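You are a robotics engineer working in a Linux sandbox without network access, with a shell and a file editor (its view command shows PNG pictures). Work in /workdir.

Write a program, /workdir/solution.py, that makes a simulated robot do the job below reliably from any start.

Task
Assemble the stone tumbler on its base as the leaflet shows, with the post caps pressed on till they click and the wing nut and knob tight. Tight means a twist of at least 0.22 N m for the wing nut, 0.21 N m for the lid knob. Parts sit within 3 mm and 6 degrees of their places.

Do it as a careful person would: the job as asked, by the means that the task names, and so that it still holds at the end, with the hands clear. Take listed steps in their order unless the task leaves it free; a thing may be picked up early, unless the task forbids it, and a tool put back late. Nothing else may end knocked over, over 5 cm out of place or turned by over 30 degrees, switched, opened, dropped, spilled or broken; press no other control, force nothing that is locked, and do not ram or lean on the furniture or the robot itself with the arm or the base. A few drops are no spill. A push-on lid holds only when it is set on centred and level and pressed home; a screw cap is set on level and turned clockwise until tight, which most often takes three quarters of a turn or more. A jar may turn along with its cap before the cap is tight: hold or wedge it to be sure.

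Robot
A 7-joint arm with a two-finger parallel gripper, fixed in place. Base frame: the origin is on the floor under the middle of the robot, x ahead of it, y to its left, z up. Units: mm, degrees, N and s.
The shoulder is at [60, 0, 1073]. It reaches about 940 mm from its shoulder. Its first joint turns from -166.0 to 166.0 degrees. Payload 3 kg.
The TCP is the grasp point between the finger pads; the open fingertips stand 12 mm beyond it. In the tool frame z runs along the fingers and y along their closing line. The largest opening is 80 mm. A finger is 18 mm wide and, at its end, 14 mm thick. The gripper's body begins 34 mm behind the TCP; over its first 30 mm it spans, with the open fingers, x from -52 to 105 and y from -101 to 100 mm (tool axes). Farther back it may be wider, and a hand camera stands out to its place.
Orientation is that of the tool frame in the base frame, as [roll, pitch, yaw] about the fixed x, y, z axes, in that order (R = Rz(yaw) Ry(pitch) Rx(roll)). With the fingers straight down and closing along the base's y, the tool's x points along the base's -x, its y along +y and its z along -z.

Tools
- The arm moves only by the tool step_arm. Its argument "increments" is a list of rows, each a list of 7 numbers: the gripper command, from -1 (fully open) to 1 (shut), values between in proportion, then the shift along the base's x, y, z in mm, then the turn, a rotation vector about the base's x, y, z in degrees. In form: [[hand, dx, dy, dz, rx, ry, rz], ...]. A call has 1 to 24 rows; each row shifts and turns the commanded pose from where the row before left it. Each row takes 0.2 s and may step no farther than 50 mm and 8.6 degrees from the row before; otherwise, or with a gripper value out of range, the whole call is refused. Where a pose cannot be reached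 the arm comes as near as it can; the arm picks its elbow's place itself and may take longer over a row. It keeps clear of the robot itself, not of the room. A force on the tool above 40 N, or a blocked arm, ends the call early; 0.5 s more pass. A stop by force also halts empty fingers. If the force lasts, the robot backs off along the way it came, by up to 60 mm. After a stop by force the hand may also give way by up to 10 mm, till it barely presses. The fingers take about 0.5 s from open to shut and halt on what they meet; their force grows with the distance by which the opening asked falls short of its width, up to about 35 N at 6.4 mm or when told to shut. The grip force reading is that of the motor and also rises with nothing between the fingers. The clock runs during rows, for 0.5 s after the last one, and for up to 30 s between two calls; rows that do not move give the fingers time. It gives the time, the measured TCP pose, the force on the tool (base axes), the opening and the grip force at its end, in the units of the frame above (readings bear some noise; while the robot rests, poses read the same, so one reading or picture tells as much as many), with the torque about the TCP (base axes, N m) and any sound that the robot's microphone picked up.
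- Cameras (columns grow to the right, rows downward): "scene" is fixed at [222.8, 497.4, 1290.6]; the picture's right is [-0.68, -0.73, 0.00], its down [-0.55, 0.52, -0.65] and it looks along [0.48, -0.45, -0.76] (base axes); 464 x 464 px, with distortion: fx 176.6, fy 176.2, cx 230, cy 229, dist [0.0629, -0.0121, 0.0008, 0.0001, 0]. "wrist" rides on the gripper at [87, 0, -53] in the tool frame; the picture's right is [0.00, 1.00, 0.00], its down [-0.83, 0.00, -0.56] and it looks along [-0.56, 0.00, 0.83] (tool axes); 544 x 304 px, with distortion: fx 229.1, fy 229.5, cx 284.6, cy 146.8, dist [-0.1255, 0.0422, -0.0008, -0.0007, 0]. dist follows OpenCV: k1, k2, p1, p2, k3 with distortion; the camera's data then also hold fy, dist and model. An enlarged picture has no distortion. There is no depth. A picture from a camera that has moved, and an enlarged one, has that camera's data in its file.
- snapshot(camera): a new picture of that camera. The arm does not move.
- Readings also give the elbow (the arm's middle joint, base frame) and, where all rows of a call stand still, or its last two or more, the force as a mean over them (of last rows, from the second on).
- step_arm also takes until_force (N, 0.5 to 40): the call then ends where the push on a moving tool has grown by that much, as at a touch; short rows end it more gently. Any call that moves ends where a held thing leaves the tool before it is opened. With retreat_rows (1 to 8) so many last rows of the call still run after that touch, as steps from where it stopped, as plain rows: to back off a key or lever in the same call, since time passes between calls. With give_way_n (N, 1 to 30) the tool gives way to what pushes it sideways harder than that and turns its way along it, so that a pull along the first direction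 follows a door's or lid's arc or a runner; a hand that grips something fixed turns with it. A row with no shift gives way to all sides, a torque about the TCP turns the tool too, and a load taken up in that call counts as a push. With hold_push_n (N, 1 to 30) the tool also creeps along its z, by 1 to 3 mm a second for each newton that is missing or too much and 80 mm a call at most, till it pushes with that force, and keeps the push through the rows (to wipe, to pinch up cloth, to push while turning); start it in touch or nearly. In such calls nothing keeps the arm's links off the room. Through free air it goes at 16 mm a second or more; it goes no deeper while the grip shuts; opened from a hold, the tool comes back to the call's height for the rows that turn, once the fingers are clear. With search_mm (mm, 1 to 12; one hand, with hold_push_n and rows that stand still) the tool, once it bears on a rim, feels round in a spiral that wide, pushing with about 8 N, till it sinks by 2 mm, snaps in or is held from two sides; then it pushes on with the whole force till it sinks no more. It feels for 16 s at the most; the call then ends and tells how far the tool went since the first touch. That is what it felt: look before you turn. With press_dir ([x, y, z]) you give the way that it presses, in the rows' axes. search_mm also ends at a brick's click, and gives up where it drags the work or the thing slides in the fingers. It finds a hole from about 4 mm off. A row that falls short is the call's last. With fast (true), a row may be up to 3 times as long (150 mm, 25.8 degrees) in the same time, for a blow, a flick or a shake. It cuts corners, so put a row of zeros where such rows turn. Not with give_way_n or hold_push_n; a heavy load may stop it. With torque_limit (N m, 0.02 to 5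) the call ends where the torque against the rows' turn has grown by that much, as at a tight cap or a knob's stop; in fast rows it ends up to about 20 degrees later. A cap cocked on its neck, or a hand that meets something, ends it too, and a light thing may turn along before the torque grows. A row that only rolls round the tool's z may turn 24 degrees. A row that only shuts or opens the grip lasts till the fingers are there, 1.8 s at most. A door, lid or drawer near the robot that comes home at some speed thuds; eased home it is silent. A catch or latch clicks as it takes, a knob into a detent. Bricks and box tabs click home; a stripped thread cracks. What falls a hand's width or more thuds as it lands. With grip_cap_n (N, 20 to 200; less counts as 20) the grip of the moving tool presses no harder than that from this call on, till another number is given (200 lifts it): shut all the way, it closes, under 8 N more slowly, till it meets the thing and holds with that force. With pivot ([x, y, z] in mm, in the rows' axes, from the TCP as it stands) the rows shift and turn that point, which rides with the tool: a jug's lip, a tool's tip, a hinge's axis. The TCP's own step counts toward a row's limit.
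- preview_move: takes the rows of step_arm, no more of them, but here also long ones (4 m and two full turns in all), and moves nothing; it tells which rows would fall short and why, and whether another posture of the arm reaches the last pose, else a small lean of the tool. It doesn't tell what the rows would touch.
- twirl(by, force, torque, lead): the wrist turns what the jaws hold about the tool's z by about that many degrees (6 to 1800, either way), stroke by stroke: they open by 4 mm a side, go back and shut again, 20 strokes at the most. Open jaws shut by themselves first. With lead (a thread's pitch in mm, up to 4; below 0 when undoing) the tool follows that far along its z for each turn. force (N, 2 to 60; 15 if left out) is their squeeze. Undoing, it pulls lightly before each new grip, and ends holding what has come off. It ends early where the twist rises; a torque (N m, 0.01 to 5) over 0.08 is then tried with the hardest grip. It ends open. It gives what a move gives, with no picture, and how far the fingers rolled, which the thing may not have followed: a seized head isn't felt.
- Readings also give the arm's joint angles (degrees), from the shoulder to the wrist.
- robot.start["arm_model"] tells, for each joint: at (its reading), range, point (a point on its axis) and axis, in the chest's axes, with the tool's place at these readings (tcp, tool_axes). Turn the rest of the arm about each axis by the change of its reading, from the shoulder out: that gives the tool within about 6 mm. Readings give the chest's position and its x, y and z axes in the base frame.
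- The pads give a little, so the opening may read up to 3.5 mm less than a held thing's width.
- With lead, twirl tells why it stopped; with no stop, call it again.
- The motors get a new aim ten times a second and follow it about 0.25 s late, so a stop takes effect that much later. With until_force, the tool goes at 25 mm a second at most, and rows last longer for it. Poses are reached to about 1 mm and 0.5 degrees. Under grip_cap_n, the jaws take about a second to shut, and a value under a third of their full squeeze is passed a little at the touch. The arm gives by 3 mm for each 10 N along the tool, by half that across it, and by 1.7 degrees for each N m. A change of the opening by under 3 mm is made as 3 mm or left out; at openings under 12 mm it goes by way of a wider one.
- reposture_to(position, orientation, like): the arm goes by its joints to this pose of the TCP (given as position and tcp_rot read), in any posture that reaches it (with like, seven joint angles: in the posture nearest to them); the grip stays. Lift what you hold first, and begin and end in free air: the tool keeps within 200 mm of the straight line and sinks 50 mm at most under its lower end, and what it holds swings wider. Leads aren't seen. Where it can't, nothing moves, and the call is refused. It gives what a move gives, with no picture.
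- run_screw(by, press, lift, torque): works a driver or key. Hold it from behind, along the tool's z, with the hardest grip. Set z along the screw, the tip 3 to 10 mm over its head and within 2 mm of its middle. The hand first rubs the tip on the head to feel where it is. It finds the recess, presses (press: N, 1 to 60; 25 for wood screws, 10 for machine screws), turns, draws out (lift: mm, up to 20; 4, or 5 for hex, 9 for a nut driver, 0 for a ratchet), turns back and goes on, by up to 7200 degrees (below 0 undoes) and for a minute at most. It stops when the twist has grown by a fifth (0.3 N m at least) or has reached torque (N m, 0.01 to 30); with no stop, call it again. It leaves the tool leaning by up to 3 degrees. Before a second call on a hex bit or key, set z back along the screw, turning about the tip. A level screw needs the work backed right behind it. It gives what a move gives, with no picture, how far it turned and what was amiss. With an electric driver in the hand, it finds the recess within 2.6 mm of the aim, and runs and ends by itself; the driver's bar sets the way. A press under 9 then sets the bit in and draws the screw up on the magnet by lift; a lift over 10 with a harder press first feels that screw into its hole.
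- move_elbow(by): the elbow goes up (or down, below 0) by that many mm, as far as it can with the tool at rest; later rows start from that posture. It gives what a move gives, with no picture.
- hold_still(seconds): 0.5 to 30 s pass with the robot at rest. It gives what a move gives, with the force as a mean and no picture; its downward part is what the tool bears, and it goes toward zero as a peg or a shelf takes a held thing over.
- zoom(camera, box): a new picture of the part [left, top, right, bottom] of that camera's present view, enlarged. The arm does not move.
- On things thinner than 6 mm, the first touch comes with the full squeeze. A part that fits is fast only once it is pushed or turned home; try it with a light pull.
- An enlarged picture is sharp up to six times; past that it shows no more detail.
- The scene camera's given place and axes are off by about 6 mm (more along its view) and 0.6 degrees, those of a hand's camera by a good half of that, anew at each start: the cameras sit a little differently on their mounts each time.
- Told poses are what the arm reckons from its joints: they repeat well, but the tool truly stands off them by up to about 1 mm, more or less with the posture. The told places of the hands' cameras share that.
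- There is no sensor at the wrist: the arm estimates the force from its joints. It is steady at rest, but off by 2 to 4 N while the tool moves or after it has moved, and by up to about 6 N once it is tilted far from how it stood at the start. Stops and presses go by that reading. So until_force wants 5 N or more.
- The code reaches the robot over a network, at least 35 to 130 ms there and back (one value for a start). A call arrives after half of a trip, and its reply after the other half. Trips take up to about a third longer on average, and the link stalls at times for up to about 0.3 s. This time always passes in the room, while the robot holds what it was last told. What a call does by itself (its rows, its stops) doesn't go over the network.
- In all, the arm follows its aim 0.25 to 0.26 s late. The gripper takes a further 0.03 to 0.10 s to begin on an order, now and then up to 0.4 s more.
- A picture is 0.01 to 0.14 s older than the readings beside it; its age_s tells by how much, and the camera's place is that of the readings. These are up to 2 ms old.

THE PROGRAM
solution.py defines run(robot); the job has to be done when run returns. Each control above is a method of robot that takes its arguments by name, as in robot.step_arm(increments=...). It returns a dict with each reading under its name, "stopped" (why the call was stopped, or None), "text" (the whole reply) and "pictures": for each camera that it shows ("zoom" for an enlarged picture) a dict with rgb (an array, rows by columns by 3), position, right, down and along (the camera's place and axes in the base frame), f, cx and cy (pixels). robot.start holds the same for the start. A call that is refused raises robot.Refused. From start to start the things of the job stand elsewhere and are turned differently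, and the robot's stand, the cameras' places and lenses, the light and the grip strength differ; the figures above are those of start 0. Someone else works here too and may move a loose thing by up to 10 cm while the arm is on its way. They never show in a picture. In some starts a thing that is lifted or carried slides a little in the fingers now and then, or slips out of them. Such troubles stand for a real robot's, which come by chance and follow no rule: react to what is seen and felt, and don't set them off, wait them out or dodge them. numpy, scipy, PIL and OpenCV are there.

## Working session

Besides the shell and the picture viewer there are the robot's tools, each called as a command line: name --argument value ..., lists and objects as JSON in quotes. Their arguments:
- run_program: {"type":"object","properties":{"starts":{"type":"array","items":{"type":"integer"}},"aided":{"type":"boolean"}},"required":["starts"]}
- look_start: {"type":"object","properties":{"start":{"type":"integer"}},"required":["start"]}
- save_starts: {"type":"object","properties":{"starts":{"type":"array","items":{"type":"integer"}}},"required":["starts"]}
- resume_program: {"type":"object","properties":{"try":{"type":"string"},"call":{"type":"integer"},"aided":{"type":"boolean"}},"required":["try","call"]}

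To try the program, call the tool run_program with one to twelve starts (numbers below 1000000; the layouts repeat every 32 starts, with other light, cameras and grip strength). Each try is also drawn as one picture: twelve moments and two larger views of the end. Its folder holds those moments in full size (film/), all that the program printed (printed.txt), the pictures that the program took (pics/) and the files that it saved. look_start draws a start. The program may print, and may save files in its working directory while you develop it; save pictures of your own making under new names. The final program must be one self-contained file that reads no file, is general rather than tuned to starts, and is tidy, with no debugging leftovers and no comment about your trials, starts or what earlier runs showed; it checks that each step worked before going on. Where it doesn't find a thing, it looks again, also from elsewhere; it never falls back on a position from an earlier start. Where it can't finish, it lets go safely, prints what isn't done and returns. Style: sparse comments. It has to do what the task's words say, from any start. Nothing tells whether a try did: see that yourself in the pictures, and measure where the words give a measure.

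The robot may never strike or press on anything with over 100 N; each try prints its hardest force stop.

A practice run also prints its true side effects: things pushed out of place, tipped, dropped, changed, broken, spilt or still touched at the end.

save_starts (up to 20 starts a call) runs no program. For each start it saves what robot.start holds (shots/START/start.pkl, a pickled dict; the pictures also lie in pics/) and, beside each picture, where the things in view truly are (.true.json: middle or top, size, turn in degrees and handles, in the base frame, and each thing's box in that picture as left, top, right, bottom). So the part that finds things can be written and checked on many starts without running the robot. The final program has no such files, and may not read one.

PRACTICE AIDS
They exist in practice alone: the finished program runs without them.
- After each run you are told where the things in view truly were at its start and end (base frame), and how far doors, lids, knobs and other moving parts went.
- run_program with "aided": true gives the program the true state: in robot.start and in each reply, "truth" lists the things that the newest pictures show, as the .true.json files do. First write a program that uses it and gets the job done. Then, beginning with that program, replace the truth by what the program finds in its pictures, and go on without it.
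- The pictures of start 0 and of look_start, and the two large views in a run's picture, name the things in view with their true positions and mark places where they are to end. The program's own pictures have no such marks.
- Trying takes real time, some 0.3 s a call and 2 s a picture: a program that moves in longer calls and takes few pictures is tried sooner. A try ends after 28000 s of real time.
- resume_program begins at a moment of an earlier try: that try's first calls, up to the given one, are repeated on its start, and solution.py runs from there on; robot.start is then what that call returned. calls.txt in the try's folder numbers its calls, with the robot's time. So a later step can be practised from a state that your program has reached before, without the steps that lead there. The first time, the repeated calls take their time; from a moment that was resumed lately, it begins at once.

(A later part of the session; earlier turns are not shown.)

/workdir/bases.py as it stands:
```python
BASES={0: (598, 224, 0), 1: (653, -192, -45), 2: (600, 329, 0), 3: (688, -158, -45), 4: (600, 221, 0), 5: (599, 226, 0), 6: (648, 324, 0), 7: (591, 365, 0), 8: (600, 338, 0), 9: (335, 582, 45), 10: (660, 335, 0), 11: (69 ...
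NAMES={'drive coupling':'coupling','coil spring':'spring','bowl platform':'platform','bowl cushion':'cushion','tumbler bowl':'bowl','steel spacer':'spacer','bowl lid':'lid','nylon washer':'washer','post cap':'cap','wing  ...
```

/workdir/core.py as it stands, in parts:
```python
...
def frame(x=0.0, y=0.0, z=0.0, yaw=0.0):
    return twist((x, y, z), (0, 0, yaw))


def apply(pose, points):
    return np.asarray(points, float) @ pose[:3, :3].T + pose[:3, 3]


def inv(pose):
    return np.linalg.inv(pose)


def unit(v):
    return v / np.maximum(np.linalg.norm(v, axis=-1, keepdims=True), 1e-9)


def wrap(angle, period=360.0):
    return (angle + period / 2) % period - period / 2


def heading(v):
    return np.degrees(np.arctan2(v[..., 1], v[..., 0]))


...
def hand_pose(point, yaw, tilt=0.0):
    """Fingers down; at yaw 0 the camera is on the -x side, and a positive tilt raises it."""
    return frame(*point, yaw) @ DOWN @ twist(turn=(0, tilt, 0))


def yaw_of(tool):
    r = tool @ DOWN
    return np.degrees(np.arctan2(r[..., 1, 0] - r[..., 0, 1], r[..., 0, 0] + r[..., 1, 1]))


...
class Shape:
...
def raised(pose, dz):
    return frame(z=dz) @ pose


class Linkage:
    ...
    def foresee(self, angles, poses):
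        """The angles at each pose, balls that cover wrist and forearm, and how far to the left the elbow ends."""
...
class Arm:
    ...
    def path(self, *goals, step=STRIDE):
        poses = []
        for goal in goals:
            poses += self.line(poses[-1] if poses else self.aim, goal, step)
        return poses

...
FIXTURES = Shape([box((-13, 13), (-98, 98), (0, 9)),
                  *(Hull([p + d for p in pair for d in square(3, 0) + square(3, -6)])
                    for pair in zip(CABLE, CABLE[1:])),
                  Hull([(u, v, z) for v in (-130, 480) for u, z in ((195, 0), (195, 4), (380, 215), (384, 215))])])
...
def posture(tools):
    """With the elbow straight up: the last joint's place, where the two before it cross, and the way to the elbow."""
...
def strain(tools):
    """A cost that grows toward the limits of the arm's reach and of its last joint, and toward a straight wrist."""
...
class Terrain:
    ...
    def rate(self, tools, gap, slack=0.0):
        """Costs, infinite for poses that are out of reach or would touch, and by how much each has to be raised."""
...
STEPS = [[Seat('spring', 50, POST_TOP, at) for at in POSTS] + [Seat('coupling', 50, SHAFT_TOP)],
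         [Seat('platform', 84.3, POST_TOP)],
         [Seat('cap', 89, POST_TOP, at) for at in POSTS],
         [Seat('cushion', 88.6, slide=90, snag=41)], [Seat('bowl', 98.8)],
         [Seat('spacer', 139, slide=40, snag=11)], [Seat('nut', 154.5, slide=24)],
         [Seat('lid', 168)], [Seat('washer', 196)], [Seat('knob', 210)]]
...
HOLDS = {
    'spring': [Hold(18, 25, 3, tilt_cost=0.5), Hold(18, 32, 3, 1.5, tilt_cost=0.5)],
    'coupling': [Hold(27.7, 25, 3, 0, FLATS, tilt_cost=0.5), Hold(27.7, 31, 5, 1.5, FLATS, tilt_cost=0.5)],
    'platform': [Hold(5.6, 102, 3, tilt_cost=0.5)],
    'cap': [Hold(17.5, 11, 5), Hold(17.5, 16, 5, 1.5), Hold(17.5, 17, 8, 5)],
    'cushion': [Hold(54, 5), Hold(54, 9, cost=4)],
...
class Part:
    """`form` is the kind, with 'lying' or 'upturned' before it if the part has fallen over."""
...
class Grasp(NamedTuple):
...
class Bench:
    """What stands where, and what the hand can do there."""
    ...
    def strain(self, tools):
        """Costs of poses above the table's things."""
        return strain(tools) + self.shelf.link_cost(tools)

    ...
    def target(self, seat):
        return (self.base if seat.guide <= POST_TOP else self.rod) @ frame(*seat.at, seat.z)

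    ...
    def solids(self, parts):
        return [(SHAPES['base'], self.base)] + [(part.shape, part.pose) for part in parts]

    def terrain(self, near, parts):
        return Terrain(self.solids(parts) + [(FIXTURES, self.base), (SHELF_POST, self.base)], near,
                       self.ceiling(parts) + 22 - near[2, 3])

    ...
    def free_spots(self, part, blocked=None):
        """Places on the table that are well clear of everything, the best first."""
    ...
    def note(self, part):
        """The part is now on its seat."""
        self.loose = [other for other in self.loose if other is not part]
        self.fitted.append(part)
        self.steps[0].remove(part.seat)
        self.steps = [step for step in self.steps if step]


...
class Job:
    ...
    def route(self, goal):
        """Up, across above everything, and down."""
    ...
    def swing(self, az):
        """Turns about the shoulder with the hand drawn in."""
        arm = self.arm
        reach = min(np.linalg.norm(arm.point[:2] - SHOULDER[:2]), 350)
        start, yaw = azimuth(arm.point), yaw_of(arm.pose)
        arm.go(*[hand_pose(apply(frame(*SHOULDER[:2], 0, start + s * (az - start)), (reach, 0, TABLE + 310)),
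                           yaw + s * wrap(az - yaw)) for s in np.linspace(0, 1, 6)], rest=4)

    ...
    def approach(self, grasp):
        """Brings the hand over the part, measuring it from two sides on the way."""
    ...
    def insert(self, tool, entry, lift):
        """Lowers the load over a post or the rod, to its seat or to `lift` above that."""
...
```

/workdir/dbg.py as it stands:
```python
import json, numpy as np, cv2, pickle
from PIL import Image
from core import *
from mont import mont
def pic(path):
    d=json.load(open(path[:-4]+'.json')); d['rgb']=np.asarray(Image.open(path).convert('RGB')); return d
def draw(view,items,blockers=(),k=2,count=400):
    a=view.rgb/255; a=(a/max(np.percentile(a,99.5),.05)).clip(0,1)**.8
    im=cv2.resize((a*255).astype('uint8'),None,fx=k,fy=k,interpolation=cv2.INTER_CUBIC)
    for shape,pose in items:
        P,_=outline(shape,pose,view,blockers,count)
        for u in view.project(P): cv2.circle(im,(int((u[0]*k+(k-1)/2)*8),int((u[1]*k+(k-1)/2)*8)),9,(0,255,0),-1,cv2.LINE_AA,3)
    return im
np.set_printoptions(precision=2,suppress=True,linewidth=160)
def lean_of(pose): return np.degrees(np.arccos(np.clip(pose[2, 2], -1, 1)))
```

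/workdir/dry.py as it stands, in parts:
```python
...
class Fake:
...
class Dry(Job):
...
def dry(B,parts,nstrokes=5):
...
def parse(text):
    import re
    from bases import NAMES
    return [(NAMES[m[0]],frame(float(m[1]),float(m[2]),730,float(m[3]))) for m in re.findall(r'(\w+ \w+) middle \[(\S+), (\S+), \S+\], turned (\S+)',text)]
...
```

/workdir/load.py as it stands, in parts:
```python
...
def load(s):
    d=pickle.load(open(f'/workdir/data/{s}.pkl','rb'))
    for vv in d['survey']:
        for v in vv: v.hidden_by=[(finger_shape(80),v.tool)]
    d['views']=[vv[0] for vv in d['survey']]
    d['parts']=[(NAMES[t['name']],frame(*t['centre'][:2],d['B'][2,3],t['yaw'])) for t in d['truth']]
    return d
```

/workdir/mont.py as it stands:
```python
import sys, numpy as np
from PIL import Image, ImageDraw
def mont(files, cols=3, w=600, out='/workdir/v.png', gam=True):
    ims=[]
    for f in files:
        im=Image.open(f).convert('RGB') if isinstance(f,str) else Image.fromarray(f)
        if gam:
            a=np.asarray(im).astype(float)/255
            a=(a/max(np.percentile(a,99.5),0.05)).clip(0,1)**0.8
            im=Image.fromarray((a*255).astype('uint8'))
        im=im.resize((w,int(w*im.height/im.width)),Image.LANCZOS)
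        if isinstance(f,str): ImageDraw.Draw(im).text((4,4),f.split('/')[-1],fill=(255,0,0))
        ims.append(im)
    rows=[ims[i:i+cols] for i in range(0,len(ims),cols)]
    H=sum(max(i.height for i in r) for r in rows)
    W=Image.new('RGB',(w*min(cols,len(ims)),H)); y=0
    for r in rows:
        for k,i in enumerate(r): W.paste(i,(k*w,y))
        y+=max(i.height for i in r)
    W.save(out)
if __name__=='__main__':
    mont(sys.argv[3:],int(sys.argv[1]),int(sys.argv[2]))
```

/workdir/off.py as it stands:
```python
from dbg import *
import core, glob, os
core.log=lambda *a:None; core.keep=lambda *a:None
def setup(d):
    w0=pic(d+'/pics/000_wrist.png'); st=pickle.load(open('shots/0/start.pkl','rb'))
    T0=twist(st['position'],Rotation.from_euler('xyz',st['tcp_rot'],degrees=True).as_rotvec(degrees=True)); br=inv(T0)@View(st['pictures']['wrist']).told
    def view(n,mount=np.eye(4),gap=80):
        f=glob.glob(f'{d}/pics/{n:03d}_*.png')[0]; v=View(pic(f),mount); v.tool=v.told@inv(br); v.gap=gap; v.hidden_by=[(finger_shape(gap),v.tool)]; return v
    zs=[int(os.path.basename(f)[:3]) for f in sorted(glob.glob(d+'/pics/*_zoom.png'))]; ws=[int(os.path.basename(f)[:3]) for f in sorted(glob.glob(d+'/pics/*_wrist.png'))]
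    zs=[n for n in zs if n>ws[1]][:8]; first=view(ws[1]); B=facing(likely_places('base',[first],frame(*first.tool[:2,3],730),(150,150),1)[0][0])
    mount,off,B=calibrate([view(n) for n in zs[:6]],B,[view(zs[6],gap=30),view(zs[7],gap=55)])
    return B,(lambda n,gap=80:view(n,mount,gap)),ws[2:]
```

View /workdir/v.png

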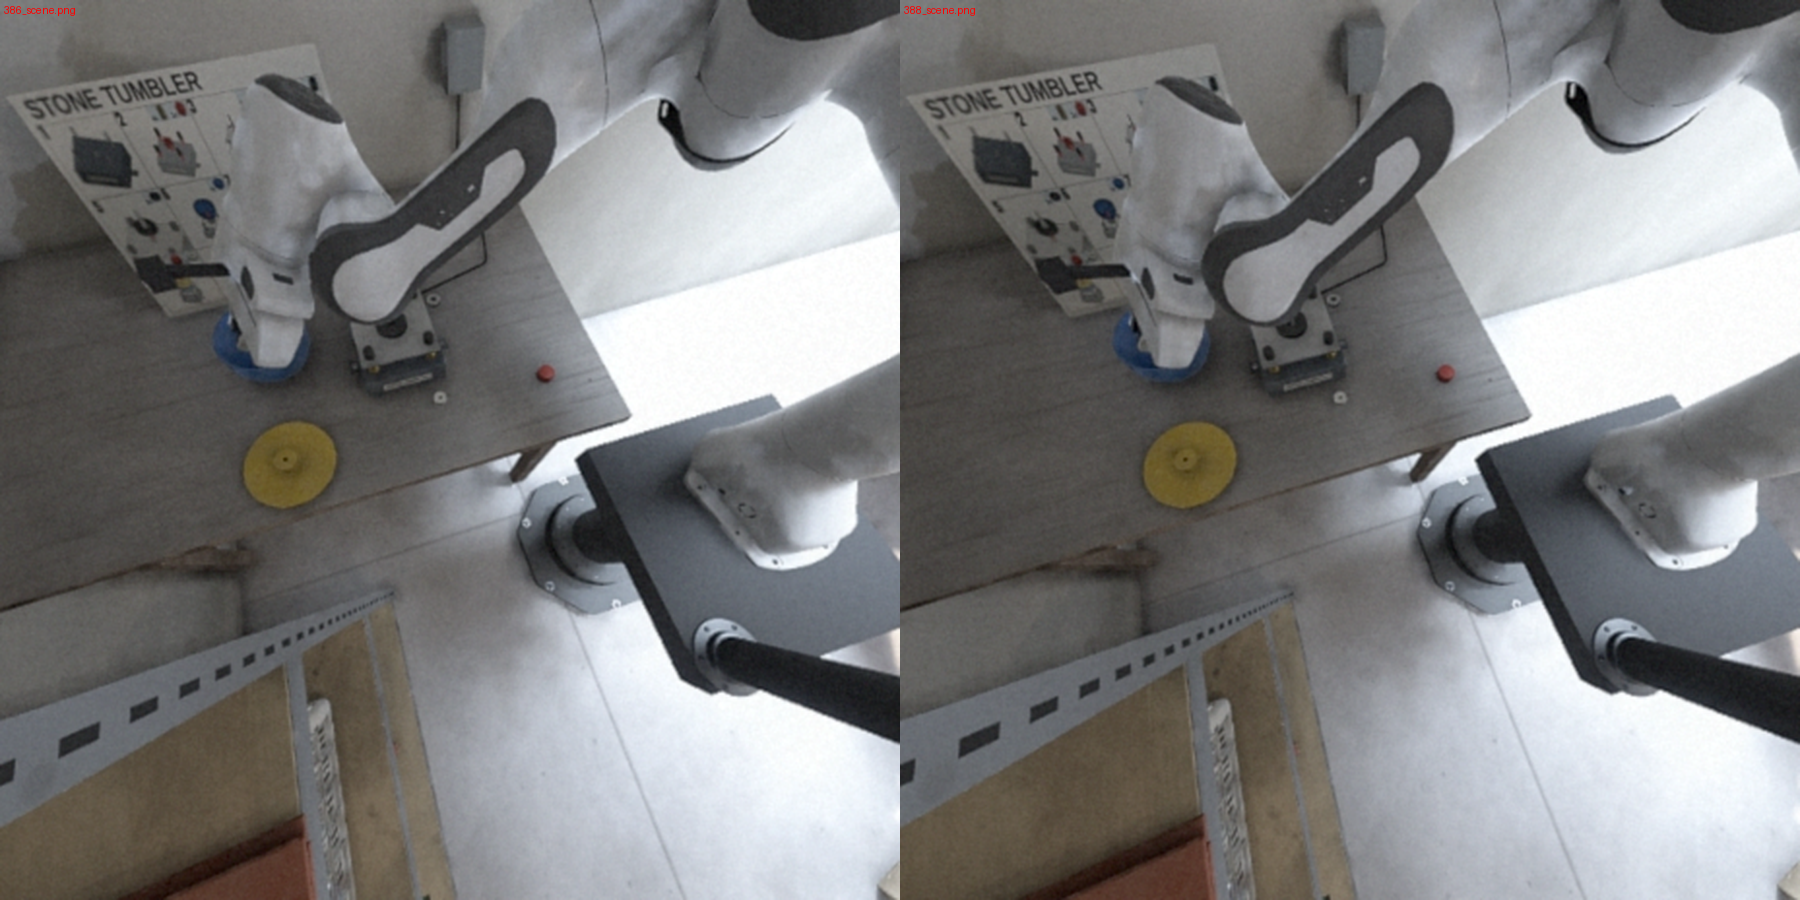

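```bash
cd /workdir; cat > lay2.py <<'E'
from dry import *
T={24:((447.7,475.5,0),"drive coupling middle [393.0, 242.0, 746.0], turned -43.0 degrees; coil spring middle [320.0, 309.0, 747.0], turned -26.0 degrees; coil spring middle [606.0, 425.0, 747.0], turned 167.0 degrees; coil spring middle [264.0, 553.0, 747.0], turned 86.0 degrees; coil spring middle [282.0, 454.0, 747.0], turned 126.0 degrees; bowl platform middle [506.0, 202.0, 794.0], turned 90.0 degrees; bowl cushion middle [478.0, 329.0, 735.0], turned -147.0 degrees; tumbler bowl middle [509.0, 697.0, 767.0], turned -54.0 degrees; steel spacer middle [553.0, 374.0, 735.0], turned -160.0 degrees; bowl lid middle [289.0, 705.0, 744.0], turned 164.0 degrees; nylon washer middle [333.0, 427.0, 735.0], turned 41.0 degrees; post cap middle [278.0, 291.0, 740.0], turned -106.0 degrees; post cap middle [404.0, 324.0, 740.0], turned 30.0 degrees; post cap middle [316.0, 160.0, 740.0], turned 161.0 degrees; post cap middle [242.0, 159.0, 740.0], turned 38.0 degrees; wing nut middle [647.0, 363.0, 739.0], turned 99.0 degrees; lid knob middle [322.0, 223.0, 739.0], turned -152.0 degrees"),
21:((648,375,0),"drive coupling middle [495.0, 121.0, 746.0], turned 18.0 degrees; coil spring middle [441.0, 465.0, 747.0], turned 93.0 degrees; coil spring middle [408.0, 520.0, 747.0], turned -101.0 degrees; coil spring middle [628.0, 40.0, 747.0], turned 110.0 degrees; coil spring middle [841.0, 304.0, 747.0], turned -43.0 degrees; bowl platform middle [656.0, 147.0, 794.0], turned -94.0 degrees; bowl cushion middle [488.0, 307.0, 735.0], turned 137.0 degrees; tumbler bowl middle [705.0, 537.0, 767.0], turned 169.0 degrees; steel spacer middle [505.0, 421.0, 735.0], turned 127.0 degrees; bowl lid middle [517.0, 587.0, 744.0], turned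 -92.0 degrees; nylon washer middle [508.0, 57.0, 735.0], turned -57.0 degrees; post cap middle [543.0, 151.0, 740.0], turned 91.0 degrees; post cap middle [822.0, 366.0, 740.0], turned -14.0 degrees; post cap middle [557.0, 329.0, 740.0], turned -10.0 degrees; post cap middle [775.0, 380.0, 740.0], turned 10.0 degrees; wing nut middle [582.0, 264.0, 739.0], turned 169.0 degrees"),
22:((648,275,0),"drive coupling middle [505.0, 149.0, 746.0], turned -112.0 degrees; coil spring middle [454.0, 160.0, 747.0], turned 65.0 degrees; coil spring middle [491.0, -2.0, 747.0], turned 34.0 degrees; coil spring middle [502.0, 221.0, 747.0], turned 33.0 degrees; bowl platform middle [742.0, 21.0, 794.0], turned -77.0 degrees; bowl cushion middle [555.0, -2.0, 735.0], turned -70.0 degrees; tumbler bowl middle [699.0, 473.0, 767.0], turned -177.0 degrees; steel spacer middle [572.0, 99.0, 735.0], turned 100.0 degrees; bowl lid middle [511.0, 548.0, 744.0], turned 82.0 degrees; nylon washer middle [438.0, 37.0, 735.0], turned 143.0 degrees; post cap middle [798.0, 309.0, 740.0], turned -107.0 degrees; post cap middle [627.0, 86.0, 740.0], turned -59.0 degrees; post cap middle [535.0, 276.0, 740.0], turned -156.0 degrees; post cap middle [599.0, 146.0, 740.0], turned 72.0 degrees; wing nut middle [454.0, 95.0, 739.0], turned -145.0 degrees; lid knob middle [662.0, 145.0, 739.0], turned -149.0 degrees"),
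23:((598,275,0),"drive coupling middle [376.0, 75.0, 746.0], turned 159.0 degrees; coil spring middle [562.0, 390.0, 747.0], turned -34.0 degrees; coil spring middle [655.0, 446.0, 747.0], turned -84.0 degrees; coil spring middle [488.0, 324.0, 747.0], turned -109.0 degrees; coil spring middle [426.0, 29.0, 747.0], turned -59.0 degrees; bowl platform middle [630.0, 61.0, 794.0], turned -91.0 degrees; bowl cushion middle [502.0, 1.0, 735.0], turned -55.0 degrees; tumbler bowl middle [656.0, 592.0, 767.0], turned 150.0 degrees; steel spacer middle [498.0, 157.0, 735.0], turned -90.0 degrees; bowl lid middle [445.0, 616.0, 744.0], turned -167.0 degrees; nylon washer middle [396.0, -53.0, 735.0], turned -30.0 degrees; post cap middle [426.0, 460.0, 740.0], turned -104.0 degrees; post cap middle [474.0, 271.0, 740.0], turned -71.0 degrees; post cap middle [736.0, 231.0, 740.0], turned 34.0 degrees; post cap middle [408.0, 165.0, 740.0], turned -79.0 degrees; wing nut middle [449.0, 93.0, 739.0], turned -2.0 degrees"),
25:((688,-228,-45),"drive coupling middle [553.0, -268.0, 746.0], turned 81.0 degrees; coil spring middle [615.0, -21.0, 747.0], turned -168.0 degrees; coil spring middle [554.0, -183.0, 747.0], turned 50.0 degrees; coil spring middle [393.0, -401.0, 747.0], turned 71.0 degrees; coil spring middle [802.0, -310.0, 747.0], turned 96.0 degrees; bowl platform middle [602.0, -390.0, 794.0], turned 149.0 degrees; bowl cushion middle [519.0, -505.0, 735.0], turned -102.0 degrees; tumbler bowl middle [895.0, -133.0, 767.0], turned 135.0 degrees; steel spacer middle [420.0, -337.0, 735.0], turned 177.0 degrees; bowl lid middle [723.0, 68.0, 744.0], turned 139.0 degrees; nylon washer middle [446.0, -261.0, 735.0], turned 102.0 degrees; post cap middle [769.0, -53.0, 740.0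], turned -110.0 degrees; post cap middle [494.0, -196.0, 740.0], turned 81.0 degrees; post cap middle [504.0, -298.0, 740.0], turned -119.0 degrees; post cap middle [513.0, -242.0, 740.0], turned -12.0 degrees; wing nut middle [319.0, -310.0, 739.0], turned 174.0 degrees"),
}
def real2(s):
    (x,y,yaw),text=T[s]; B=frame(x,y,730,yaw); got=parse(text); b=Bench(B); b.loose=[Part(*g) for g in got]
    for k,n in (Counter(s.kind for st in STEPS for s in st)-Counter(k for k,_ in got)).items():
        for _ in range(n):
            p=Part(k,B); p.pose=b.target(next(b.free_spots(p))); b.loose.append(p); got.append((k,p.pose))
    return B,got
E
cat > t58.py <<'E'
from lay2 import *
import sys
t=Dry.take
def take(s,g): s.last=g.part.kind; print('TAKE',g.part.kind,round(g.cost,1),g.seat.guide,yaw_of(g.part.pose@g.tool).round()); t(s,g)
Dry.take=take
tr=Job.travel
def travel(s,goal,opening=None,down=0.):
    on=getattr(s,'last',0)==sys.argv[2]
    if on:
        room=s.bench.room(); r=s.route(goal); print('travel',[(apply(inv(s.B),p[:3,3]).round().tolist(),round(yaw_of(p))) for p in r],'q',s.arm.angles.round(),'nominal',s.bench.strain(goal[None]),apply(inv(s.B),posture(raised(goal,-down)[None])[1]))
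    core.log=(lambda *a:print(*a) if a[0]=='  swing' else 0) if on else (lambda *a:0)
    tr(s,goal,opening,down)
Job.travel=travel
B,parts=real2(int(sys.argv[1])); print(dry(B,parts))
E
python3 t58.py 24 bowl | cut -c1-260; python3 -c "
import pickle;print(pickle.load(open('/workdir/shots/0/start.pkl','rb'))['arm_model']['range'])"
```

```text
TAKE coupling 0.2 68.0 47.0
TAKE spring 0.7 103.0 116.0
TAKE spring 0.7 103.0 27.0
TAKE spring 0.8 103.0 106.0
TAKE spring 0.9 103.0 54.0
TAKE spacer 5.0 0 20.0
TAKE platform 0.0 103.0 80.0
TAKE cap 0.8 103.0 80.0
TAKE cap 1.3 103.0 64.0
TAKE cap 1.8 103.0 81.0
TAKE cap 3.8 103.0 8.0
TAKE cushion 2.0 213.3 83.0
TAKE bowl 3.6 213.3 156.0
travel [([-0.0, -0.0, 246.0], 170), ([30.0, 157.0, 247.0], 66), ([30.0, 157.0, 247.0], 66)] q [  21.   20.   32.  111.  -13.   53. -111.] nominal [0.] [[-42.1  39.6 424.8]]
travel [([30.0, 157.0, 247.0], 66), ([-9.0, -149.0, 247.0], 116), ([30.0, 157.0, 247.0], 156), ([30.0, 157.0, 155.0], 156)] q [46. 36. 13. 86. -7. 44. -6.] nominal [0.1] [[-96.3 126.7 249.6]]
travel [([30.0, 157.0, 298.0], 156), ([-26.0, -67.0, 302.0], 160), ([-26.0, -67.0, 302.0], 160)] q [ 56.  62.  13.  66. -59.  66. -61.] nominal [0.] [[-136.2 -100.5  358.4]]
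travel [([-26.0, -67.0, 247.0], 160), ([0.0, 0.0, 247.0], 160), ([0.0, 0.0, 244.0], 160)] q [ 41.  17.  16. 129. -68.  48. -51.] nominal [0.] [[-55.6 -68.2 451. ]]
travel [([-0.0, -0.0, 244.0], 160), ([0.0, 0.0, 244.0], 160), ([0.0, 0.0, 243.0], 160)] q [  29.   18.   23.  111.   -9.   53. -103.] nominal [0.] [[-55.6 -68.2 450.3]]
travel [([-0.0, -0.0, 244.0], 160), ([0.0, 0.0, 244.0], 70), ([0.0, 0.0, 243.0], 70)] q [  29.   18.   23.  111.   -9.   53. -103.] nominal [0.] [[-55.6 -68.2 450.3]]
TAKE spacer 0.7 213.3 120.0
{'ok': False, 'events': ['there is no room to grip the nut. x12'], 'notes': ['spacer r619 c5->T'], 'rooms': {}, 'stretch': {}, 't': 651}
[[-164.0, 164.0], [-99.0, 99.0], [-164.0, 164.0], [6.0, 174.0], [-164.0, 164.0], [-33.0, 179.0], [-209.0, 119.0]]
```

```bash
cd /workdir; cat > t59.py <<'E'
from lay2 import *
B,parts=real2(24)
R=Fake(); j=R.job=Dry(R); j.B=B; j.notes=[]; b=j.bench=Bench(B); b.loose=[Part(*g) for g in parts]
for st in STEPS[:4]:
    for s in st:
        p=next(p for p in b.loose if p.kind==s.kind); p.pose=b.target(s); p.seat=s; b.note(p)
bowl=next(p for p in b.loose if p.kind=='bowl')
j.swing(40); j.travel(hand_pose(apply(B,(0,0,244)),170))
core.log=lambda *a:print(*a) if a[0]=='  swing' else 0
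h=HOLDS['bowl'][0]; T=b.terrain(bowl.pose,b.parts(bowl))
for yaw in (-80,156):
  for side in (71.6,-71.6):
    tool=frame(*bowl.pose[:3,3],yaw)@h.tool(40,side); l,w,f=posture(tool[None]); sd=unit(w-l)
    print(yaw,apply(inv(B),tool[:3,3]).round(),'rate',T.rate(tool[None],20)[0],'strain',strain(tool[None]),'wrist',apply(inv(B),w).round(),'roll',heading(np.einsum('ni,nij->nj',sd,tool[None][:,:3,:2])))
tool=frame(*bowl.pose[:3,3],-80)@h.tool(40,71.6)
tool=min((frame(*bowl.pose[:3,3],-80)@h.tool(40,s) for s in (71.6,-71.6)),key=lambda t:t[0,3])
g=Grasp(1,bowl,h,inv(bowl.pose)@tool,b.steps[0][0])
o=Job.swing_elbow
def sw(s,poses,room):
    tr,balls,aside=s.arm.linkage.foresee(s.arm.angles,poses); print(' before',s.arm.angles.round(),'end',tr[-1].round(),'room',room(balls),aside); o(s,poses,room)
    tr,balls,aside=s.arm.linkage.foresee(s.arm.angles,poses); print(' after',s.arm.angles.round(),'end',tr[-1].round(),'room',room(balls),aside)
Job.swing_elbow=sw
j.approach(g); print(R.q.round(),R.events,R.rooms)
E
python3 t59.py | cut -c1-260
```

```text
-80 [132. 232.  66.] rate [inf] strain [inf] wrist [[ 75.  68. 210.]] roll [-105.8]
-80 [ -9. 207.  66.] rate [0.6] strain [0.3] wrist [[-73.  74. 236.]] roll [-78.5]
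156 [ 30. 157.  66.] rate [1.] strain [0.3] wrist [[-96. 127. 250.]] roll [64.]
156 [ 89. 288.  66.] rate [inf] strain [inf] wrist [[-54. 257. 237.]] roll [77.5]
 before [  48.   44.   23.   73.  -38.   58. -108.] end [  17.   76.   51.   84.  -43.   17. -209.] room -37.61003738086212 -134.61191873782397
  swing 3 36.00321727018347 9.768757528163167 [[  90.   48.  -39.   75.   15.   53. -132.]] [  90.   48.  -39.   75.   15.   53. -132.]
 after [  90.   48.  -39.   75.   15.   53. -132.] end [ 164.  -88. -114.   93.  -81.   26. -191.] room 143.077874416647 -185.7338278355204Traceback (most recent call last):
  File "/workdir/t59.py", line 23, in <module>
    j.approach(g); print(R.q.round(),R.events,R.rooms)
    ~~~~~~~~~~^^^
  File "/workdir/core.py", line 1592, in approach
    self.travel(raised(part.pose @ grasp.tool, height), down=height)
    ~~~~~~~~~~~^^^^^^^^^^^^^^^^^^^^^^^^^^^^^^^^^^^^^^^^^^^^^^^^^^^^^
  File "/workdir/core.py", line 1367, in travel
    arm.go(*route[:-rest])
    ~~~~~~^^^^^^^^^^^^^^^^
  File "/workdir/core.py", line 621, in go
    raise Trouble(f'the arm stopped on its way: {self.stopped}')
core.Trouble: the arm stopped on its way: out of reach
```

```bash
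cd /workdir; python3 - <<'E'
from dry import *
from bases import *
import json,glob
for s in range(16):
    x,y,yaw=BASES[s]; B=frame(x,y,730,yaw); got=None
    for n in (s,s+32,s+64,s+96):
        for f in glob.glob(f'shots/{n}/pics/*.true.json'):
            d=json.load(open(f)); d=d if isinstance(d,list) else d.get('things',d.get('truth'))
            for t in d:
                if t['name']=='leaflet': got=t
    if got: print(s,apply(inv(B),got['centre']).round(),got['size'],wrap(got['yaw']-yaw),got.get('tilt'),got.get('foot_top_z'))
    else: print(s,{t['name'] for t in d}-set(NAMES))
E
grep -h -o "leaflet middle[^;]*" runs/*/printed.txt | head -3
python3 - <<'E'
import sys; sys.path.insert(0,'/workdir')
from off import *
B,view,ws=setup('runs/067_start24')
L=Shape([FIXTURES.solids[-1]])
for i,n in enumerate(ws[:4]): cv2.imwrite(f'/tmp/a{i}.png',draw(view(n),[(L,B)])[...,::-1])
E
python3 mont.py 2 900 /tmp/a0.png /tmp/a1.png /tmp/a2.png /tmp/a3.png
```

```text
0 set()
1 set()
2 set()
3 set()
4 set()
5 set()
6 set()
7 set()
8 set()
9 set()
10 set()
11 set()
12 set()
13 set()
14 set()
15 set()
```

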